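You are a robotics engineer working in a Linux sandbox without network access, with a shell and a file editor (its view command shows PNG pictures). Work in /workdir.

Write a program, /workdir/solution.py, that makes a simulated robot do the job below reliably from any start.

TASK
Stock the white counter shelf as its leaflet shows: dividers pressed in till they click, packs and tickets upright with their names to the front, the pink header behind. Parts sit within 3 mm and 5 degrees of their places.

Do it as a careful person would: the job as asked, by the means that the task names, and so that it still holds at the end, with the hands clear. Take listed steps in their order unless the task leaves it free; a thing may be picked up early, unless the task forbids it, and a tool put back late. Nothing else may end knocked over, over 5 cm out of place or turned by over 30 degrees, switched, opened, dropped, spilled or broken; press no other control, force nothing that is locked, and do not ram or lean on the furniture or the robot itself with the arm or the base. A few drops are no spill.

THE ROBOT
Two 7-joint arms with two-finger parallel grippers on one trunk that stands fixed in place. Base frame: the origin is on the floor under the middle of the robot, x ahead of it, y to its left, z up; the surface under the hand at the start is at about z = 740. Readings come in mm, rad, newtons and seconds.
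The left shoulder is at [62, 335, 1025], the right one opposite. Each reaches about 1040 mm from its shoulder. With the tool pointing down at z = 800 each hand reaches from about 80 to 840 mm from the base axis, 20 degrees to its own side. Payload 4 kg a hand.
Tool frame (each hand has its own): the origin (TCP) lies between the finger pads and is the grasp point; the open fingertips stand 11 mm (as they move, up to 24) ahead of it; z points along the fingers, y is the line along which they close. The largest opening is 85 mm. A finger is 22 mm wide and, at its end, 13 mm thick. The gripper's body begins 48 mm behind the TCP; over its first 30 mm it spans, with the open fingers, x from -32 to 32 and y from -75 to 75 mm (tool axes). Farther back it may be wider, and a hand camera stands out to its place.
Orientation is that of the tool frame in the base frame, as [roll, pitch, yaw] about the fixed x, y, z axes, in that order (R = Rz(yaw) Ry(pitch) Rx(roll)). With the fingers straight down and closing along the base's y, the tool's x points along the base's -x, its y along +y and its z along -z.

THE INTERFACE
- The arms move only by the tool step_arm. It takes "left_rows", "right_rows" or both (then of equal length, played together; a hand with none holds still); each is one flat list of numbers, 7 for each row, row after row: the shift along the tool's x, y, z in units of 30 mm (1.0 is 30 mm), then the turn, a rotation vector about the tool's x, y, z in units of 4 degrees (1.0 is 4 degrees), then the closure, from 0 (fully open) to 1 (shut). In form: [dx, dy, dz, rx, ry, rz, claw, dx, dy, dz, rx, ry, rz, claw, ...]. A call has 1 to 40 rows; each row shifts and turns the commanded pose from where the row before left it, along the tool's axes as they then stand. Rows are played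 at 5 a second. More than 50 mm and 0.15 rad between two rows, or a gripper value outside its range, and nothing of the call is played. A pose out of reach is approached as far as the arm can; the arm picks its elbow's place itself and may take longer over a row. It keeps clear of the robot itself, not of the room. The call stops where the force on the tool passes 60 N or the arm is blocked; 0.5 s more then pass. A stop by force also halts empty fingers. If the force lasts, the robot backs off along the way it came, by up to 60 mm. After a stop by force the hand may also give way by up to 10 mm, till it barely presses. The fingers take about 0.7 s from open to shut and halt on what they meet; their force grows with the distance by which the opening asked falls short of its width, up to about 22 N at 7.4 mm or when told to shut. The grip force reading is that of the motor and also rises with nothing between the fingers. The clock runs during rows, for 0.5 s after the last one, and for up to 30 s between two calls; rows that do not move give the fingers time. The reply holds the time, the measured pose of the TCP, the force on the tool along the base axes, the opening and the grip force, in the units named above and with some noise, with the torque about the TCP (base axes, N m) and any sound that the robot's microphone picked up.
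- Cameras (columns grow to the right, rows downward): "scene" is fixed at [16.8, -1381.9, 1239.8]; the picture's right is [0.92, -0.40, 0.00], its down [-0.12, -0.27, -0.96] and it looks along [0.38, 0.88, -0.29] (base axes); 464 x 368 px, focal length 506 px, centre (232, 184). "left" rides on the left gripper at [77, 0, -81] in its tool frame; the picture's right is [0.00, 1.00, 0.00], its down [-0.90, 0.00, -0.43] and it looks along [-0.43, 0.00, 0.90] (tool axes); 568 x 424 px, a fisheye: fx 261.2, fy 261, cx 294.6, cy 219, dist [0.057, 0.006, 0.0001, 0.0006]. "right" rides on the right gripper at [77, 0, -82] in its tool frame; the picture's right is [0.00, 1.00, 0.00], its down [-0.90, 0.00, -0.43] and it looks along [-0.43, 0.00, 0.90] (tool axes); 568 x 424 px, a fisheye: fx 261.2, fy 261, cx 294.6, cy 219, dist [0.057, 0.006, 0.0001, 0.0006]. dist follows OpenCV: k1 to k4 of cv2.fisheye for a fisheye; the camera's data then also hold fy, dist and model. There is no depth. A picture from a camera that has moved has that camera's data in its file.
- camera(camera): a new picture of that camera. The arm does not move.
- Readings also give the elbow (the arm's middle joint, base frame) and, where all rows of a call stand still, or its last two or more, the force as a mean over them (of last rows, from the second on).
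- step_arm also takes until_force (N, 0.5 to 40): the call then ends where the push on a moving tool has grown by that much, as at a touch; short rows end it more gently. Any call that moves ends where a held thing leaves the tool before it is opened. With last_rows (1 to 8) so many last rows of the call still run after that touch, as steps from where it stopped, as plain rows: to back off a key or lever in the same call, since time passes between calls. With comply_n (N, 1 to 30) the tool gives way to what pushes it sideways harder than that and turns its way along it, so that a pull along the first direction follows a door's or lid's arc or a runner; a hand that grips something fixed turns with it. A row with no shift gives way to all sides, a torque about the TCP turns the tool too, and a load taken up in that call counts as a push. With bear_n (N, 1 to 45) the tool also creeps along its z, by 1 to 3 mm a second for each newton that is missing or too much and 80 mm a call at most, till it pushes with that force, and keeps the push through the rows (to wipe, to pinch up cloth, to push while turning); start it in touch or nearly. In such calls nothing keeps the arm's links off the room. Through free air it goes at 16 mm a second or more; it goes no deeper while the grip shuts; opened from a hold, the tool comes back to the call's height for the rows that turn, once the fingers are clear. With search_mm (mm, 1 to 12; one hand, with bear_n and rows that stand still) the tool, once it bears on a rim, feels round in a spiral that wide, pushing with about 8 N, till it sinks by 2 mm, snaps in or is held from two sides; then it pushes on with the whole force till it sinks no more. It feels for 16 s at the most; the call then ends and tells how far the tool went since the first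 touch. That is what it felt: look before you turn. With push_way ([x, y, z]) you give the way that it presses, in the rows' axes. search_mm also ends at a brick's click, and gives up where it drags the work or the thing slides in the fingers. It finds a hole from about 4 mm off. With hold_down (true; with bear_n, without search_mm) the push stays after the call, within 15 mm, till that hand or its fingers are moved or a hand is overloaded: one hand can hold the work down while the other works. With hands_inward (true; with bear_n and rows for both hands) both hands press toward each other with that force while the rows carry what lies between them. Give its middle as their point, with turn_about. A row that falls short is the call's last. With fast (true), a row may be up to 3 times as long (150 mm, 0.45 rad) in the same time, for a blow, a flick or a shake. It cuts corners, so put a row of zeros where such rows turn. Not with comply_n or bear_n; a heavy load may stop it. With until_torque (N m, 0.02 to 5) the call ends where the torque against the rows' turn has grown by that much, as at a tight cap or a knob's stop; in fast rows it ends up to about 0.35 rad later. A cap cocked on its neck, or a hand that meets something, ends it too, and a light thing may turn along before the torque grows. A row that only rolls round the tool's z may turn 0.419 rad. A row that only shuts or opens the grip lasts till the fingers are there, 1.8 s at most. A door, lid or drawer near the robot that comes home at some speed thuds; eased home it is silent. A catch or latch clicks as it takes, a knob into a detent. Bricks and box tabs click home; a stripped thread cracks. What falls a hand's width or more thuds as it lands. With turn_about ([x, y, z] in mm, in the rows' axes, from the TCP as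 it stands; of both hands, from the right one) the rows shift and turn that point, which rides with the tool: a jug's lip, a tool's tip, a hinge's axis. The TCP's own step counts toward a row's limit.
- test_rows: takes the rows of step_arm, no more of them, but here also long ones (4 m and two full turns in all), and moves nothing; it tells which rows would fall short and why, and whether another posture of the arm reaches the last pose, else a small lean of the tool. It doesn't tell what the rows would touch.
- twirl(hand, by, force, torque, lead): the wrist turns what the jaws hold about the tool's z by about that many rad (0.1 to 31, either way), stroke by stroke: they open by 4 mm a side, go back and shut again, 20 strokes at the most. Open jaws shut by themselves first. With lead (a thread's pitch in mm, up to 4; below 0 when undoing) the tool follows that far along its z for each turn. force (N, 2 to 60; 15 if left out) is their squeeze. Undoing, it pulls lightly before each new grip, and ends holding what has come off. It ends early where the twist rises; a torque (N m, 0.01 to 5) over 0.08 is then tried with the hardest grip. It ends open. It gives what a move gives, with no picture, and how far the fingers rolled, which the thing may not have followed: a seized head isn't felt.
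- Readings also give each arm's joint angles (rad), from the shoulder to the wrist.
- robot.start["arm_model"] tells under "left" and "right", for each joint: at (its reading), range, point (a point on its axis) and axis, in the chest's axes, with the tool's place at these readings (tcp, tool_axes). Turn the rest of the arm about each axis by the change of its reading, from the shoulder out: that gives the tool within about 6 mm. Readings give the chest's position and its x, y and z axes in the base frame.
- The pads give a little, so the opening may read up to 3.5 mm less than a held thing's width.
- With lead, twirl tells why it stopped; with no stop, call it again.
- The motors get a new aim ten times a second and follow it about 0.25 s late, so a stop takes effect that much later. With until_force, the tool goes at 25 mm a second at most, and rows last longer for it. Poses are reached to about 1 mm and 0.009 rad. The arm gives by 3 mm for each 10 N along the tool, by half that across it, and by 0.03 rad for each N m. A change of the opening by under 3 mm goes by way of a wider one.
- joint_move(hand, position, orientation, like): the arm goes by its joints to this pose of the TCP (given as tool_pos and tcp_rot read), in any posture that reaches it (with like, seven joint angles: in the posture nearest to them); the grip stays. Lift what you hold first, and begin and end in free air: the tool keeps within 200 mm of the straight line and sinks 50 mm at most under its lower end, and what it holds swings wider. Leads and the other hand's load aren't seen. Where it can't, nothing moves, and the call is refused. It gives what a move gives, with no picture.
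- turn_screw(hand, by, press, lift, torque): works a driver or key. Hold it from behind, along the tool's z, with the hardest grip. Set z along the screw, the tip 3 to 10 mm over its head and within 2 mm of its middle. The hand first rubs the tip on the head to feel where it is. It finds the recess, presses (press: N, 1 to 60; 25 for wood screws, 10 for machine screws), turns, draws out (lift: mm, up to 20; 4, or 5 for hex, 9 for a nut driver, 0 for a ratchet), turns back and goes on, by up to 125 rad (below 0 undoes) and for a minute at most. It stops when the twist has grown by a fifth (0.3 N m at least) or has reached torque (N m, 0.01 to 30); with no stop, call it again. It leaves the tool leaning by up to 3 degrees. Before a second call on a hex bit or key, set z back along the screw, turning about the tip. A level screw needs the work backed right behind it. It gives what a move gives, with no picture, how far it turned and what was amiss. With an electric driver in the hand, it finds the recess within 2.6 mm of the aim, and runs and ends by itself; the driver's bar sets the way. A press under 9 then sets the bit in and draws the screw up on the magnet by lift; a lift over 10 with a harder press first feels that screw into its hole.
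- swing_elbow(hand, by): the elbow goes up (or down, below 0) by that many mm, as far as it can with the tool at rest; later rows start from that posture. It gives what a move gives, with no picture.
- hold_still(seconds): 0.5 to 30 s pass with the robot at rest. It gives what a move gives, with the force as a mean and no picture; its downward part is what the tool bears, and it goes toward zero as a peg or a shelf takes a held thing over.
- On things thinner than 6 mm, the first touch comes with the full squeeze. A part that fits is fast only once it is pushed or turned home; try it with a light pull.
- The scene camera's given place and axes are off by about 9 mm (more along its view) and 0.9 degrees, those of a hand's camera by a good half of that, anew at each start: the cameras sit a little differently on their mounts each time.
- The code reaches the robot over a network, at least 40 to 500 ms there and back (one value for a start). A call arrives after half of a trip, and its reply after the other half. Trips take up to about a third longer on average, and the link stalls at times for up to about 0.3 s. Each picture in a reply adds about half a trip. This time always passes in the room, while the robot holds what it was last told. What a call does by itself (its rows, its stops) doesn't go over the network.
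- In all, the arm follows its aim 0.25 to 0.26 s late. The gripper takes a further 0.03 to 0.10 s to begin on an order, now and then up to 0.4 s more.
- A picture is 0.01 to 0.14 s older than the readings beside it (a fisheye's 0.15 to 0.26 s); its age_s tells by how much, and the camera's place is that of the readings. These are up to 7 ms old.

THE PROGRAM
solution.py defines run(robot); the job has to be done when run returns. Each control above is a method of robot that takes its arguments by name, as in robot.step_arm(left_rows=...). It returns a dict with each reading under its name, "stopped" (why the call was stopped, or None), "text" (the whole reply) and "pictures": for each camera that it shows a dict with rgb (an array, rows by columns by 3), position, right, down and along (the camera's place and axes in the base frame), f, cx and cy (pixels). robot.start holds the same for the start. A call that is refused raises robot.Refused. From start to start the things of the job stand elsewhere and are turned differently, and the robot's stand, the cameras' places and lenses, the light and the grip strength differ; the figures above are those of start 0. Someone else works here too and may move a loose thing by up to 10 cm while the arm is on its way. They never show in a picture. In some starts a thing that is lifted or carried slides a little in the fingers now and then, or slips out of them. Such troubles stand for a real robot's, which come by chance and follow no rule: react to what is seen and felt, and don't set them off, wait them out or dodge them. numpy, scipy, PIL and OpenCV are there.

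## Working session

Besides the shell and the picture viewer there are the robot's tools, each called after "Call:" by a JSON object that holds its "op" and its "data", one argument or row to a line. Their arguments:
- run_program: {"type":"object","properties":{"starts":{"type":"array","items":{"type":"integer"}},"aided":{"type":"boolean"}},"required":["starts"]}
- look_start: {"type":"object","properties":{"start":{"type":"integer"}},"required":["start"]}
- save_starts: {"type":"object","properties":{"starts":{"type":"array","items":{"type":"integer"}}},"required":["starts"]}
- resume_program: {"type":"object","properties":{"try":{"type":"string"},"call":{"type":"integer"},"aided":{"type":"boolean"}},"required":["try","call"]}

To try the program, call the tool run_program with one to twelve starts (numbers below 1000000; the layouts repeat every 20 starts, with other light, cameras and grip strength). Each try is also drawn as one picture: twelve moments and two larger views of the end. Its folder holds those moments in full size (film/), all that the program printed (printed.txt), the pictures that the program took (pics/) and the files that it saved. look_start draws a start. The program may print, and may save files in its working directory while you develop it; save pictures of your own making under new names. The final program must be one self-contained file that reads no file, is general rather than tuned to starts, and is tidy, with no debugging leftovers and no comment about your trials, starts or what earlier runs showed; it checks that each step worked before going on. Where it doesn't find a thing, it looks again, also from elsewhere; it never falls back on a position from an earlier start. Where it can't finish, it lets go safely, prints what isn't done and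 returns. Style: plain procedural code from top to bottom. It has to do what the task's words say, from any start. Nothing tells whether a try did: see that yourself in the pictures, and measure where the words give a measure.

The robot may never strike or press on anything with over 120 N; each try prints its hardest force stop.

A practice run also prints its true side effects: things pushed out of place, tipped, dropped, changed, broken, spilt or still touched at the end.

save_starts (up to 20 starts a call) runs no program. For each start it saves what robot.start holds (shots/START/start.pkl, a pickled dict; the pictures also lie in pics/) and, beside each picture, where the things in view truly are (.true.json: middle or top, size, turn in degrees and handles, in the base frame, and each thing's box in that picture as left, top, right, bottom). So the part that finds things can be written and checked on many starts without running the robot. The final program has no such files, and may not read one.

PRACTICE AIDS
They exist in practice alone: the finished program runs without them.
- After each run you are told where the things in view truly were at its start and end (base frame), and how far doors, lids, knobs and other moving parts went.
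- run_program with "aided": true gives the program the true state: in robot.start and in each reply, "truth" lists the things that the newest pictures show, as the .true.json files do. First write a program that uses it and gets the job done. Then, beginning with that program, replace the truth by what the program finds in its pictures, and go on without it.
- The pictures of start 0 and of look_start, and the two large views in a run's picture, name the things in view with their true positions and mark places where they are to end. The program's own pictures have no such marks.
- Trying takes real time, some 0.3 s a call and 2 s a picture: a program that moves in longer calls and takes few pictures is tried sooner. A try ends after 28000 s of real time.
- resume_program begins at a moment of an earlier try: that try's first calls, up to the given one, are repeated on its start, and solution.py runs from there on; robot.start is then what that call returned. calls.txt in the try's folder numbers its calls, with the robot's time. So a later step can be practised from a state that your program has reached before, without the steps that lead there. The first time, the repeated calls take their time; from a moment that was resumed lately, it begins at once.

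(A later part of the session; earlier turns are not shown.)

```bash
cd /workdir; cat dev/p1_base.py
```

```text
from contextlib import suppress
from functools import lru_cache
from itertools import product

import numpy as np
import cv2
from scipy.ndimage import gaussian_filter
from scipy.spatial.transform import Rotation

inv = np.linalg.inv
norm = np.linalg.norm

FULL_OPENING = 85.0
HANDS = ('right', 'left')
SHOULDER = {'right': np.array([62, -335, 1025]), 'left': np.array([62, 335, 1025])}
WRIST_RANGE = 158.0
USUAL_JOINTS = [0.0, 0.3, -0.3, 1.65, 0.1, 1.25, 2.4]

robot = None
reading = {}
asked_opening = {}
mount = {}
wood_tone = {}
heard = []
wound_up = set()


class Mishap(Exception):
    """A step did not work out; the part has to be looked at anew."""


def shift(x=0.0, y=0.0, z=0.0):
    T = np.eye(4)
    T[:3, 3] = x, y, z
    return T


def turn(axis, degrees):
    T = np.eye(4)
    T[:3, :3] = Rotation.from_euler(axis, degrees, degrees=True).as_matrix()
    return T


def twist(v):
    """The pose given by a shift (mm) and a rotation vector (rad)."""
    T = shift(*v[:3])
    T[:3, :3] = cv2.Rodrigues(np.array(v[3:6], float))[0]
    return T


def rotvec(T):
    return Rotation.from_matrix(T[:3, :3]).as_rotvec()


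def apply(T, points):
    return np.asarray(points, float) @ T[:3, :3].T + T[:3, 3]


def apply_each(poses, points):
    return points @ poses[:, :3, :3].transpose(0, 2, 1) + poses[:, None, :3, 3]


def unit(v):
    return v / (norm(v, axis=-1, keepdims=True) + 1e-9)


def heading(T):
    """The turn about the vertical, in degrees, judged by the pose's y axis."""
    return np.degrees(np.arctan2(-T[..., 0, 1], T[..., 1, 1]))


def tilt(T):
    """How far the pose's z axis stands from upright, in degrees."""
    return np.degrees(np.arccos(np.clip(T[2, 2], -1, 1)))


def upward_axis(T):
    """That axis of the pose, or its opposite, which points upward the most, in the pose's own frame."""
    k = abs(T[2, :3]).argmax()
    return np.eye(3)[k] * np.sign(T[2, k])


def levelled(T):
    """The pose turned on the spot till its upward axis is vertical."""
    up = T[:3, :3] @ upward_axis(T)
    tip = twist(np.r_[0, 0, 0, unit(np.cross(up, [0, 0, 1])) * np.arccos(min(up[2], 1))])
    return shift(*T[:3, 3]) @ tip @ shift(*-T[:3, 3]) @ T


def apart(A, B):
    """Distance (mm) and angle (degrees) between two poses."""
    return norm(A[:3, 3] - B[:3, 3]), np.degrees(norm(rotvec(inv(A) @ B)))


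DOWN, HALF_TURN = turn('y', 180), turn('z', 180)


def pointing_down(x, y, z, yaw):
    return shift(x, y, z) @ turn('z', yaw) @ DOWN


def tool(hand):
    T = shift(*reading[hand + '_tool_pos'])
    T[:3, :3] = Rotation.from_euler('xyz', reading[hand + '_tcp_rot']).as_matrix()
    return T


def opening(hand):
    return reading[hand + '_gripper_width']


def bearing(hand, T):
    return np.degrees(np.arctan2(T[..., 1, 3] - SHOULDER[hand][1], T[..., 0, 3] - SHOULDER[hand][0]))


def wrist_turn(hand, T):
    """How far the wrist stands from the middle of its range, where the camera faces away from the shoulder."""
    return (heading(T) - bearing(hand, T)) % 360 - 180


def extension(hand, T):
    return norm(T[..., :3, 3] - 309.5 * T[..., :3, 2] - SHOULDER[hand], axis=-1)


def in_reach(hand, T):
    return (256 < extension(hand, T)) & (extension(hand, T) < 722) & (abs(wrist_turn(hand, T)) < WRIST_RANGE)


def reaches(hand, *poses):
    return in_reach(hand, np.array(poses)).all()


def stretch(hand, A, B, speed):
    """Poses, one a row, that lead straight from A to B and start and end gently."""
    yaw_a, yaw_b = (bearing(hand, T) + wrist_turn(hand, T) for T in (A, B))
    lean_a, lean_b = turn('z', -yaw_a) @ A, turn('z', -yaw_b) @ B
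    lean = rotvec(inv(lean_a) @ lean_b)
    length = max(norm(B[:3, 3] - A[:3, 3]), 320 * (np.radians(abs(yaw_b - yaw_a)) + norm(lean)))
    sizes = np.ones(1)
    while sizes.sum() < length:
        k = np.arange(len(sizes) + 1)
        sizes = np.minimum(speed, np.minimum(6 * 2.0 ** k, 1.5 * 2.0 ** k[::-1]))
    poses = []
    for s in np.cumsum(sizes) / sizes.sum():
        T = turn('z', yaw_a + s * (yaw_b - yaw_a)) @ lean_a @ twist(np.r_[0, 0, 0, s * lean])
        T[:3, 3] = A[:3, 3] + s * (B[:3, 3] - A[:3, 3])
        poses.append(T)
    return poses


def way_through(hand, goals, speed):
    poses = [tool(hand)]
    for goal in goals:
        poses += stretch(hand, poses[-1], goal, speed)
    return poses[1:]


def rows_through(hand, poses):
    """The rows, as one flat list, that take the tool from where it is through these poses."""
    rows = []
    for A, B in zip([tool(hand)] + poses, poses):
        step = inv(A) @ B
        rows += [*(step[:3, 3] / 30), *(np.degrees(rotvec(step)) / 4), 1 - asked_opening[hand] / FULL_OPENING]
    return [float(value) for value in rows]


def take(reply):
    reading.update(reply)
    heard.append(str(reply.get('heard', '')))
    if 'left the tool' in (reply['stopped'] or ''):
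        raise Mishap('the part slipped out of the fingers')
    return not reply['stopped']


def play(hand, poses, **options):
    """Takes the tool through these poses and tells whether nothing stopped it."""
    for i in range(0, len(poses), 39):
        piece = poses[i:i + 39]
        if not take(robot.step_arm(**{hand + '_rows': rows_through(hand, piece + piece[-1:])}, **options)):
            return False
        if np.any(np.greater(apart(tool(hand), piece[-1]), (13, 6))):
            wound_up.add(hand)
            raise Mishap(f'the {hand} hand fell short')
    return True


def move(hand, *goals, speed=42.0):
    if not play(hand, way_through(hand, goals, speed)):
        raise Mishap(f'the {hand} hand was stopped')


def take_posture(hand, T):
    """Takes the empty hand to a pose in free air, with the arm in the posture that its reach is reckoned for."""
    for rise, fraction in product((0, 80), (0, 0.5, 1)):
        by_way_of = shift(z=rise) @ T @ turn('z', fraction * wrist_turn(hand, T))
        with suppress(robot.Refused):
            take(robot.joint_move(hand=hand, position=by_way_of[:3, 3].tolist(), like=USUAL_JOINTS,
                                  orientation=Rotation.from_matrix(by_way_of[:3, :3]).as_euler('xyz').tolist()))
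            break
    move(hand, T)
    wound_up.discard(hand)


def can_move(hand, *goals):
    poses = way_through(hand, goals, 42)
    return 'every row is in reach' in robot.test_rows(**{hand + '_rows': rows_through(hand, poses[::-3][:40][::-1])})['text']


def settle(hand, goal, within=0.8):
    """Takes out what is left of the error after a move, unless something is in the way."""
    for _ in range(4):
        distance, angle = apart(tool(hand), goal)
        resistance = unit((tool(hand) - goal)[:3, 3]) @ reading[hand + '_ft_force']
        if (distance > within or angle > within / 2) and resistance < 2.5:
            move(hand, goal, speed=6)


def feel(hand, goal, force, speed):
    """Goes toward the goal and tells whether the tool met something; a touch counts when it repeats or clicks."""
    for _ in range(8):
        before = tool(hand)
        if play(hand, way_through(hand, [goal], speed), until_force=force):
            return False
        if apart(before, tool(hand))[0] < 1.2 or 'snap' in heard[-1]:
            break
    return True


def set_opening(hand, width):
    asked_opening[hand] = float(np.clip(width, 0, FULL_OPENING))
    with suppress(Mishap):
        play(hand, [tool(hand)])
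```

```bash
cd /workdir; cat dev/p2_see.py
```

```text
# Shapes. A box is its lowest and its highest corner. The shelf's frame lies on the table under the
# middle of its lanes, a part's frame in its middle; x is the width, y points to the back, z up.

TABLE = 740.0
LANES = {'white': -144.0, 'yellow': -48.0, 'blue': 48.0, 'black': 144.0}
CORNERS = np.array([[x, y, z] for x in (0, 1) for y in (0, 1) for z in (0, 1)])


def box(x0, x1, y0, y1, z0, z1):
    return np.array([[x0, y0, z0], [x1, y1, z1]], float)


def centred(*size):
    return np.outer([-0.5, 0.5], size)


def grown(b, by):
    return b + np.outer([-1, 1], np.ones(3) * by)


def corners(b):
    return b[0] + CORNERS * (b[1] - b[0])


def lattice(b, step):
    """Points that fill a box up to its faces."""
    axes = [np.linspace(low, high, int(np.ceil((high - low) / step)) + 1) for low, high in b.T]
    return np.stack(np.meshgrid(*axes), -1).reshape(-1, 3)


def frame_of(b, step):
    """Points along a box's twelve edges."""
    points = lattice(b, step)
    return points[(np.isclose(points, b[0]) | np.isclose(points, b[1])).sum(1) >= 2]


def pillow():
    """Points on a pack: a box with round edges and slightly bulging sides."""
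    half, radius = np.array([37.3, 21.6, 35.7]), 9.5
    p = np.sin(lattice(centred(2, 2, 2), 0.17) * np.pi / 2)
    p = p[abs(p).max(1) > 0.999] * half
    core = np.clip(p, radius - half, half - radius)
    p = core + radius * unit(p - core)
    return p * (1 - (p / half) ** 2 @ [[0, 0.035, 0], [0.04, 0, 0], [0, 0.075, 0]])


def blade():
    arc = np.radians(np.arange(0, 91, 18))
    side = np.r_[[[59, -18]], np.c_[48 + 11 * np.cos(arc), 15 + 11 * np.sin(arc)]]
    return np.array([[x, sign * y, z] for x in (-1.5, 1.5) for sign in (-1, 1) for y, z in side])


SHELF_WALLS = [box(-196, 196, -80.5, 73.5, 0, 10), box(-196, 196, -66.5, -62.5, 0, 28),
               box(-196, -192, -66.5, 62.5, 0, 60), box(192, 196, -66.5, 62.5, 0, 60),
               box(-196, 196, 62.5, 73.5, 0, 75), box(-93.7, 93.7, 62.5, 73.5, 0, 91)]
SHELF_WALLS += [box(u - 31.4, u + 31.4, -79.9, -70.1, 0, 22) for u in LANES.values()]
SHELF_SLOTS = [box(-91.2, 91.2, 64.8, 71.2, 75, 91)]
SHELF_SLOTS += [box(u - 28.8, u + 28.8, -77.3, -72.7, 11, 22) for u in LANES.values()]
SHELF_BOXES = SHELF_WALLS + [box(-192, 192, -62.5, 62.5, 0, 20)]

SIZE = {'divider': (12, 123, 52), 'pack': (84, 44, 71.5), 'ticket': (56, 3, 36), 'header': (180, 4, 62)}
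PIECES = {'divider': [blade(), corners(box(-6, 6, -61.5, 61.5, -26, -18))],
          'pack': [pillow()],
          'ticket': [corners(centred(*SIZE['ticket']))],
          'header': [corners(centred(*SIZE['header']))],
          'shelf': [corners(b) for b in SHELF_BOXES]}
BOXES = {kind: [np.array([p.min(0), p.max(0)]) for p in pieces] for kind, pieces in PIECES.items()}
BOXES.update({'pack': [centred(*SIZE['pack'])], 'table': [box(-2000, 2000, -2000, 2000, -50, 0)],
              'leaflet': [box(-210, 210, -3, 6, z, z + 39) for z in range(0, 310, 39)],
              'ticket rack': [box(-31.5, 31.5, -5, 5, -26, -6), box(-52, 52, -18, 18, -26, -18)],
              'header rack': [box(-93, 93, -5.5, 5.5, -39, -15), box(-106, 106, -18, 18, -39, -31)]})
CORE = {'divider': (5, 120, 52), 'pack': (72, 41, 68), 'ticket': (56, 3, 36), 'header': (180, 4, 62),
        'shelf': (392, 150, 56)}
STRIPE = np.array([[-34, -15.6, 34.7], [34, -15.6, 34.7], [34, -9.8, 35.7], [-34, -9.8, 35.7]])
CHANCE = np.random.default_rng(0)
SEEDS = 9000


def fingertip(width):
    """How far the fingertips stand ahead of the TCP at this opening."""
    return 24.3 - 57 * (1 - np.sqrt(1 - ((width / 2 - 6) / 57) ** 2))


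def gripper_boxes(width):
    """Boxes in the tool frame that hold the fingers, their links and the gripper's body."""
    w, tip = width / 2, fingertip(width)
    side = [box(-11, 11, w, w + 13, tip - 20, tip), box(-11, 11, w, w + 16, tip - 40, tip - 20),
            box(-14, 14, w, w + 32, tip - 58, tip - 40), box(-20, 20, 0.6 * w, w + 10, tip - 75, tip - 45),
            box(-20, 20, 12, 72, -100, tip - 66)]
    return side + [b[::-1] * [0, -1, 0] + b * [1, 0, 1] for b in side] + [box(-38, 38, -45, 45, -150, -72)]


# Pictures. Colours are told apart by log(R/G), log(G/B) and log brightness, all taken against the
# table's wood; each shade has a middle and a spread.

SHADES = [('wood', (0, 0, 0), (0.06, 0.08, 0.45)), ('wood', (0.12, 0.12, -0.8), (0.06, 0.1, 0.45)),
          ('white', (-0.22, -0.35, 0.55), (0.08, 0.08, 0.35)), ('white', (-0.2, -0.32, -0.02), (0.08, 0.08, 0.22)),
          ('black', (-0.2, -0.32, -0.88), (0.1, 0.1, 0.32)), ('black', (-0.07, -0.12, -1.25), (0.08, 0.11, 0.33)),
          ('blue', (-0.66, -0.63, 0.15), (0.14, 0.09, 0.5)), ('yellow', (-0.1, 0.38, 0.2), (0.05, 0.14, 0.5)),
          ('pink', (0.55, -0.62, 0.1), (0.22, 0.13, 0.5)), ('teal', (-0.7, -0.28, -0.1), (0.2, 0.07, 0.5)),
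          ('orange', (0.2, 0.03, 0.25), (0.06, 0.1, 0.35)), ('ochre', (0.04, 0.39, 0.05), (0.04, 0.12, 0.4))]
GREYS = ['white', 'black']
STRIPES = {'white': 'orange', 'yellow': 'ochre', 'blue': 'white', 'black': 'teal'}


def tones(picture):
    r, g, b = np.log(cv2.GaussianBlur(picture['rgb'].astype(np.float32), (0, 0), 0.6) + 6).transpose(2, 0, 1)
    return np.dstack([r - g, g - b, (r + g + b) / 3])


def look(hand):
    picture = robot.camera(camera=hand)['pictures'][hand]
    pose = shift(*picture['position'])
    pose[:3, :3] = Rotation.from_matrix(np.c_[picture['right'], picture['down'], picture['along']]).as_matrix()
    tone = tones(picture)
    view = {'hand': hand, 'pose': pose, 'picture': picture, 'tones': tone, 'tool': tool(hand), 'opening': opening(hand)}
    if hand not in wood_tone:
        wood_tone[hand] = np.median(tone[(abs(tone[..., :2] - [0.28, 0.42]) < [0.2, 0.24]).all(2)], 0)
    odds = {}
    for colour, middle, spread in SHADES:
        distance = (((tone - np.float32(wood_tone[hand] + middle)) / np.float32(spread)) ** 2).sum(2)
        odds[colour] = odds.get(colour, 0) + (1 + distance / 6) ** -5
    total = sum(odds.values())
    view['shares'] = {colour: (255 * odd / total).astype(np.uint8) for colour, odd in odds.items()}
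    return view


def share(view, colours):
    """For each pixel, how likely it is to be of one of these colours."""
    return sum(view['shares'][colour].astype(np.float32) for colour in colours) / 255


def eye(view):
    return view['pose'] @ mount[view['hand']]


def project(view, points, camera=None):
    picture = view['picture']
    p = apply(inv(eye(view) if camera is None else camera), points)
    r = np.hypot(p[..., 0], p[..., 1]) + 1e-9
    angle = np.arctan2(r, p[..., 2])
    scale = angle * np.polyval([*picture['dist'][::-1], 1], angle ** 2) / r
    return p[..., :2] * scale[..., None] * [picture['f'], picture['fy']] + [picture['cx'] - 0.5, picture['cy'] - 0.5]


def sample(image, pixels, mode=cv2.INTER_LINEAR):
    return cv2.remap(image, pixels.astype(np.float32), None, mode)


def crosses(points, origins, boxes):
    """Which of the segments from the points to the origins pass through a box."""
    way = origins - points + 1e-9
    hit = np.zeros(way.shape[:-1], bool)
    for low, high in boxes:
        a, b = (low - points) / way, (high - points) / way
        enter, leave = np.minimum(a, b).max(-1), np.maximum(a, b).min(-1)
        hit |= (leave > np.maximum(enter, 0)) & (enter < 1)
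    return hit


def hidden(points, origin, pose, boxes, margin):
    return crosses(apply(inv(pose), points), apply(inv(pose), origin), [grown(b, margin) for b in boxes])


def cover(mask, view, pose, boxes):
    """Clears the pixels of the mask in which these boxes appear."""
    for b in boxes:
        pixels = project(view, apply(pose, frame_of(b, 25)))
        cv2.fillConvexPoly(mask, cv2.convexHull(np.round(pixels).astype(np.int32)), 0)


def clear_pixels(view):
    """A mask of the pixels that show neither the gripper nor the dark rim of the lens."""
    if 'clear' not in view:
        picture = view['picture']
        mask = np.zeros(picture['rgb'].shape[:2], np.uint8)
        cv2.circle(mask, (round(picture['cx']), round(picture['cy'])), round(1.12 * picture['f']), 1, -1)
        cover(mask, view, view['tool'], gripper_boxes(view['opening']))
        view['clear'] = cv2.erode(mask, np.ones((5, 5), np.uint8), borderValue=0)
    return view['clear']


# Fitting shapes to the edges in pictures.

def along_ring(ring, step):
    """Points along a closed chain of corners, each with the chain's direction there."""
    ways = np.roll(ring, -1, 0) - ring
    lengths = norm(ways, axis=1) + 1e-9
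    ends = np.cumsum(lengths)
    s = np.arange(step / 2, ends[-1], step)
    k = np.searchsorted(ends, s)
    ways = ways[k] / lengths[k, None]
    return ring[k] + (s - ends[k] + lengths[k])[:, None] * ways, ways


def outline(kind, origin, step):
    """Points on a shape's outline as seen from the origin, with the shape to their left."""
    found = []
    for i, piece in enumerate(PIECES[kind]):
        rays = piece - origin
        ahead = (rays / norm(rays, axis=1, keepdims=True)).mean(0)
        first = np.cross(ahead, np.eye(3)[abs(ahead).argmin()])
        flat = rays @ np.c_[first, np.cross(ahead, first)] / (rays @ ahead).clip(1e-3)[:, None]
        hull = cv2.convexHull(flat.astype(np.float32), clockwise=True, returnPoints=False)[:, 0]
        points, ways = along_ring(piece[hull], step)
        outward = np.cross(points - origin, ways)
        beside = points + 0.7 * outward / (norm(outward, axis=1, keepdims=True) + 1e-9)
        free = ~crosses(origin + 9 * (beside - origin), origin, BOXES[kind][:i] + BOXES[kind][i + 1:])
        found.append((points[free], ways[free]))
    return tuple(np.concatenate(a) for a in zip(*found))


def shelf_rims(origin):
    """Points on those upper edges of the shelf that show from the origin, with the top face to their left."""
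    rims = [along_ring(corners(b)[[3, 7, 5, 1]], 5) for b in SHELF_SLOTS]
    for b in SHELF_WALLS:
        points, ways = along_ring(corners(b)[[1, 5, 7, 3]], 5)
        beside = points + np.cross(ways, [0, 0, 1]) - [0, 0, 0.5]
        free = ~crosses(beside, beside + 0.01, SHELF_BOXES)
        rims.append((points[free], ways[free]))
    points, ways = (np.concatenate(a) for a in zip(*rims))
    shown = ~crosses(points, origin, [grown(b, -0.25) for b in SHELF_BOXES])
    return points[shown], ways[shown]


def find_edges(view, image, pose, points, ways, reach):
    """Looks across each predicted edge point for the picture's edge; in a one-channel image, for a rising one.

    Gives the points for which one was found, their edge pixels, the directions across them, and how
    many points were in view."""
    pixels = project(view, apply(pose, points))
    along = project(view, apply(pose, points + ways)) - pixels
    along /= norm(along, axis=1, keepdims=True) + 1e-9
    across = along[:, ::-1] * [1, -1]
    steps = np.arange(-4 * reach - 2, 4 * reach + 3) / 4
    lines = pixels[:, None] + steps[:, None] * across[:, None]
    if not len(lines):
        return points, pixels, across, 0
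    values = sum(sample(image, lines + k * along[:, None], cv2.INTER_CUBIC) for k in (-1, 0, 1)) / 3
    change = values[:, 4:] - values[:, :-4]
    strength = change if image.ndim == 2 else norm(change, axis=2) / np.sqrt(3)
    k = strength[:, 1:-1].argmax(1) + 1
    before, peak, after = (strength[np.arange(len(k)), k + i] for i in (-1, 0, 1))
    offset = steps[k + 2] + 0.125 * (before - after) / (before - 2 * peak + after - 1e-9)
    seen = sample(clear_pixels(view), lines, cv2.INTER_NEAREST).all(1)
    found = seen & (peak > 4) & (peak > before) & (peak >= after)
    return points[found], (pixels + offset[:, None] * across)[found], across[found], seen.sum()


def solve(errors, start, give, scale):
    """Robust least squares; give tells how far each unknown may be expected to lie from zero."""
    x, free = np.array(start, float), np.flatnonzero(give)
    prior = (0.7 / np.asarray(give, float)[free]) ** 2
    for _ in range(4):
        e = errors(x)
        J = np.array([(errors(x + 1e-5 * d) - e) / 1e-5 for d in np.eye(len(x))[free]]).T
        weighted = J.T / (1 + (e / scale) ** 2)
        x[free] -= np.linalg.solve(weighted @ J + np.diag(prior), weighted @ e + prior * x[free])
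    return x, errors(x)


def edge_errors(matches, pose, mounted=None):
    return np.concatenate([((project(view, apply(pose, points), mounted if mounted is None else view['pose'] @ mounted) - pixels)
                            * across).sum(1) for view, points, pixels, across, _ in matches])


def in_the_way(view, points, others):
    """Which of the points lie behind one of the other things, or next to its outline."""
    origin = eye(view)[:3, 3]
    blocked = np.zeros(len(points), bool)
    for other in others:
        if norm(other['pose'][:2, 3] - points[:, :2], axis=1).min(initial=1e9) < 320:
            blocked |= hidden(points + 2 * unit(origin - points), origin, other['pose'], BOXES[other['kind']], 1.0)
    return blocked


def fit_shelf(views, guess, others=(), calibrate=False, doubt=30.0):
    """Fits the shelf's pose, known to within doubt, to one hand's views; with calibrate, also how that camera sits.

    The outline against the wood gives the rough fit, the rims the fine one."""
    hand, x = views[0]['hand'], np.zeros(12)
    mounted = mount[hand]
    give = np.r_[np.multiply([1, 1, 0, 0, 0, 0.004], doubt), np.multiply([3, 3, 5, 0.007, 0.007, 0.007], calibrate)]
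    for rough, reach in ((True, 20), (True, 10), (True, 5), (False, 3), (False, 3), (False, 2), (False, 1.5)):
        pose, matches = guess @ twist(x), []
        for view in views:
            origin = apply(inv(pose), eye(view)[:3, 3])
            if rough:
                points, ways = outline('shelf', origin, 4)
                image = -20 * share(view, ['wood'])
            else:
                points, ways = shelf_rims(origin)
                image = view['picture']['rgb'][..., 2].astype(np.float32)
            shown = ~in_the_way(view, apply(pose, points), others)
            matches.append((view, *find_edges(view, image, pose, points[shown], ways[shown], reach)))
        if sum(len(match[1]) for match in matches) < 30:
            return guess, 0.0
        x, e = solve(lambda x: edge_errors(matches, guess @ twist(x), mounted @ twist(x[6:])), x, give, 0.25 * reach)
        mount[hand] = mounted @ twist(x[6:])
        for view in views * calibrate:
            view.pop('clear', None)
    return guess @ twist(x), (abs(e) < 1).sum() / sum(match[-1] for match in matches)


def colours_of(part):
    """The colours that a part's body may show in the light or in the shade, its own first."""
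    grey = part['colour'] in GREYS and part['kind'] != 'pack'
    shown = list(LANES) if part['colour'] == 'mixed' else GREYS if grey else [part['colour']]
    return sorted(shown, key=lambda colour: colour != part['colour'])


def likeness(view, colours):
    """As share; but in front of the shelf, white tells nothing of a part whose own colour is another."""
    beside = np.ones(view['picture']['rgb'].shape[:2], np.uint8)
    if 'white' in colours[1:]:
        cover(beside, view, shelf['pose'], SHELF_BOXES)
    return share(view, colours) - share(view, ['white']) * (1 - beside)


def crease(kind, origin):
    """Points on the edge where a card's face meets its top; it lies close to the outline and is easily taken for it."""
    half = np.divide(SIZE[kind], 2)
    edge = lattice(box(-1, 1, 1, 1, 1, 1) * half * [1, np.sign(origin[1]), 1], 2.5)
    shown = np.full(len(edge), origin[2] > half[2] and abs(origin[1]) > 0.2 * norm(origin))
    return edge[shown], np.tile([1.0, 0, 0], (shown.sum(), 1))


def fit_part(part, views, guess, give, others=(), within=12, about=None):
    """Fits a part's outline to the views, from within so many pixels: first to its colour, then to edges of any kind.

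    Give is its freedom along and about the base's axes, or those of about. Gives the pose and the share of
    the outline that lies on an edge."""
    about = shift(*guess[:3, 3]) if about is None else about
    x, rest = np.zeros(6), inv(about) @ guess
    stripe = [STRIPES[part['colour']]] if part['kind'] == 'pack' else []
    for reach in [reach for reach in (12, 7, 4.5, 4, 3, 2, 1.5) if reach <= within]:
        pose, matches = about @ twist(x) @ rest, []
        for view in views:
            origin = apply(inv(pose), eye(view)[:3, 3])
            contours = [(*outline(part['kind'], origin, 2.5), colours_of(part) + stripe)]
            if stripe and unit(origin - STRIPE[0])[2] > 0.4:
                contours.append((*along_ring(STRIPE, 1.5), stripe))
            if within <= 2:
                contours.append((*crease(part['kind'], origin), None))
            for points, ways, colours in contours:
                shown = ~in_the_way(view, apply(pose, points), others)
                image = 20 * likeness(view, colours) if reach > 4 else view['picture']['rgb'].astype(np.float32)
                matches.append((view, *find_edges(view, image, pose, points[shown], ways[shown], reach)))
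        if sum(len(match[1]) for match in matches) < 12:
            return guess, 0.0
        x, e = solve(lambda x: edge_errors(matches, about @ twist(x) @ rest), x, give, 0.3 * reach)
    return about @ twist(x) @ rest, (abs(e) < 1).sum() / sum(match[-1] for match in matches)


# Searching by colour. A pose scores by how much more of the colour lies inside its outline than around it.

def colour_maps(colours, views, others):
    """For each view where these colours are, and which pixels count: not those of known things of such colour."""
    maps = []
    for view in views:
        counts = clear_pixels(view).copy()
        for other in others:
            if other['colour'] in (colours[:1] if other['kind'] == 'shelf' else colours + ['mixed']):
                cover(counts, view, other['pose'], [grown(b, 1.5) for b in BOXES[other['kind']]])
        maps.append((view, np.dstack([likeness(view, colours) * counts, counts])))
    return maps


def mean_colour(maps, poses, points, half=None):
    """The colour's mean at these points for each pose, and in how many views they show.

    With half, the points lie on the edges of a box of that half size, and only its outline counts."""
    placed, total = apply_each(poses, points), np.zeros((len(poses), 2))
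    for view, image in maps:
        values = sample(image, project(view, placed))
        if half is not None:
            origin = np.einsum('nij,ni->nj', poses[:, :3, :3], eye(view)[:3, 3] - poses[:, :3, 3])
            facing = np.isclose(abs(points), half) & (np.sign(points) * origin[:, None] > half)
            values *= (facing.sum(2) == 1)[..., None]
        total += values.mean(1)
    return total[:, 0] / (total[:, 1] + 1e-6), total[:, 1]


def contrast(maps, kind, poses):
    core = centred(*CORE[kind])
    step = max(CORE[kind]) / 4
    inside, shown = mean_colour(maps, poses, lattice(core * 0.88, step))
    around, _ = mean_colour(maps, poses, frame_of(grown(core, 5), step), core[1] + 5)
    return (inside - around) * np.minimum(1, shown / min(2.0, 0.7 * len(maps)))


def climb(scoring, pose, loose, spreads=(5, 3.5, 2.5, 1.5, 1)):
    """Moves a pose over the table while its score grows; if loose, also up and down and out of level. Gives score and pose."""
    for spread in spreads:
        steps = CHANCE.normal(size=(81, 6)) * spread * np.array([1, 1, loose, loose / 40, loose / 40, 1 / 40])
        steps[0] = 0
        tries = np.tile(pose, (len(steps), 1, 1))
        tries[:, :3, 3] += steps[:, :3]
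        tries[:, :3, :3] = Rotation.from_rotvec(steps[:, 3:]).as_matrix() @ pose[:3, :3]
        scores = scoring(tries)
        pose = tries[scores.argmax()]
    return scores.max(), pose


def search(kind, maps, spots, rests, loose=False, count=4):
    """The best matching poses, with their scores, among these ways to rest on these spots."""
    seeds = []
    for height in {round(rest[2, 3], 1) for rest in rests}:
        centres = np.array([shift(x, y, z + height) for x, y, z in spots])
        colour, shown = mean_colour(maps, centres, corners(centred(2, 2, 2)))
        around, _ = mean_colour(maps, centres, frame_of(centred(1.4, 1.4, 0) * max(CORE[kind]), max(CORE[kind]) / 2))
        likely = np.argsort((around / 2 - colour) * np.minimum(1, shown / min(2.0, 0.7 * len(maps))))[:SEEDS // len(rests)]
        seeds += [centres[likely] @ shift(z=-height) @ rest for rest in rests if round(rest[2, 3], 1) == height]
    seeds = np.concatenate(seeds)
    scores, found = contrast(maps, kind, seeds), []
    for _ in range(count):
        pose = seeds[scores.argmax()]
        scores[(norm(seeds[:, :3, 3] - pose[:3, 3], axis=1) < 20) & (abs(seeds[:, :3, :3] * pose[:3, :3]).sum(1).min(1) > 0.8)] = -1
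        found.append(climb(lambda poses: contrast(maps, kind, poses), pose, loose))
    return sorted(found, key=lambda item: -item[0])


def stripe_scores(part, views, poses):
    """How much more of its stripe's colour a pack has on the stripe than beside it, in each of these similar poses."""
    above = [view for view in views if unit(apply(inv(poses[0]), eye(view)[:3, 3]) - STRIPE[0])[2] > 0.25]
    maps = colour_maps([STRIPES[part['colour']]], above, [])
    line = lattice(box(-30, 30, -14, -11.5, 35.3, 35.3), 2.5)
    return mean_colour(maps, poses, line)[0] - mean_colour(maps, poses @ shift(y=8), line)[0]


# Print. The upper part of a front face is sampled on a grid, given in fractions of the part's size.

FACE = np.dstack(np.broadcast_arrays(np.linspace(-0.43, 0.43, 49), -0.5, np.linspace(0.42, -0.14, 21)[:, None]))


def showing(part, pose, views):
    """The views that show a part's front in this pose, the best first."""
    points, found = apply(pose, FACE[::4, ::6].reshape(-1, 3) * CORE[part['kind']]), []
    for view in views:
        origin = apply(inv(pose), eye(view)[:3, 3])
        clear = sample(clear_pixels(view), project(view, points[None]), cv2.INTER_NEAREST)[0] > 0
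        if unit(origin)[1] < -0.2 and (clear & ~in_the_way(view, points, [other for other in parts if other is not part])).mean() > 0.85:
            found.append((origin[1] / norm(origin) ** 3, view))
    return [view for _, view in sorted(found, key=lambda item: item[0])]


def face_tones(kind, view, poses):
    points = apply_each(poses, FACE.reshape(-1, 3) * CORE[kind])
    return sample(view['tones'], project(view, points)).reshape(-1, *FACE.shape)


def lettering(tone):
    return gaussian_filter(tone[..., 2], 1.2, axes=(-2, -1)) - gaussian_filter(tone[..., 2], 6, axes=(-2, -1))


def print_match(part, pose, views, unseen=0.0):
    """How well the print that a part shows about this pose agrees with the print that it showed at first.

    The header has the same print on its back."""
    seen = [face_tones(part['kind'], view, side[None])[0] for side in [pose, pose @ HALF_TURN][:1 + (part['kind'] == 'header')]
            for view in showing(part, side, views)]
    known = lettering(part['face'])[2:-2, 2:-2]
    return max((cv2.matchTemplate(lettering(tone), known, cv2.TM_CCOEFF_NORMED).max() for tone in seen), default=unseen)


def print_scores(part, views, poses):
    """As print_match, but at exactly these poses, and as the mean of views that all show the face."""
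    seen = lettering(np.array([face_tones(part['kind'], view, poses) for view in views])).reshape(len(views), len(poses), -1)
    return (unit(seen) @ unit(lettering(part['face']).ravel())).mean(0)


def search_print(part, views, anchor):
    """The likeliest poses of a ticket that stands or leans near the anchor, found by its print in each view.

    One view tells the line of sight; along it, the ticket is put on each height that can bear it there."""
    grid = np.dstack(np.broadcast_arrays(np.arange(-130, 131), 0, np.arange(65, -66, -1)[:, None]))
    hits, poses = [], []
    for view, angle, lean in product(views, range(-30, 31, 15), range(-75, 46, 15)):
        plane, origin = anchor @ turn('z', angle) @ turn('x', lean), eye(view)[:3, 3]
        if unit(apply(inv(plane), origin))[1] < -0.25:
            pixels = project(view, apply(plane, grid))
            scores = cv2.matchTemplate(lettering(sample(view['tones'], pixels)), lettering(part['face']), cv2.TM_CCOEFF_NORMED)
            coloured = cv2.blur(sample(view['shares'][part['colour']] * clear_pixels(view), pixels), FACE.shape[1::-1], anchor=(0, 0))
            _, score, _, (column, row) = cv2.minMaxLoc(scores * (coloured[:scores.shape[0], :scores.shape[1]] > 70))
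            hits.append((score, origin, plane @ shift(*grid[row, column] - FACE[0, 0] * CORE['ticket'])))
    for (_, origin, pose), height in product(sorted(hits, key=lambda hit: -hit[0])[:3], (0, 10.5, 21)):
        sight = apply(pose, FACE.mean((0, 1)) * CORE['ticket']) - origin
        poses.append(shift(*sight * (TABLE + height - bottom('ticket', pose)) / sight[2]) @ pose)
    note('print hits', np.array(sorted([hit[0] for hit in hits])[::-1][:5]))
    return poses
```

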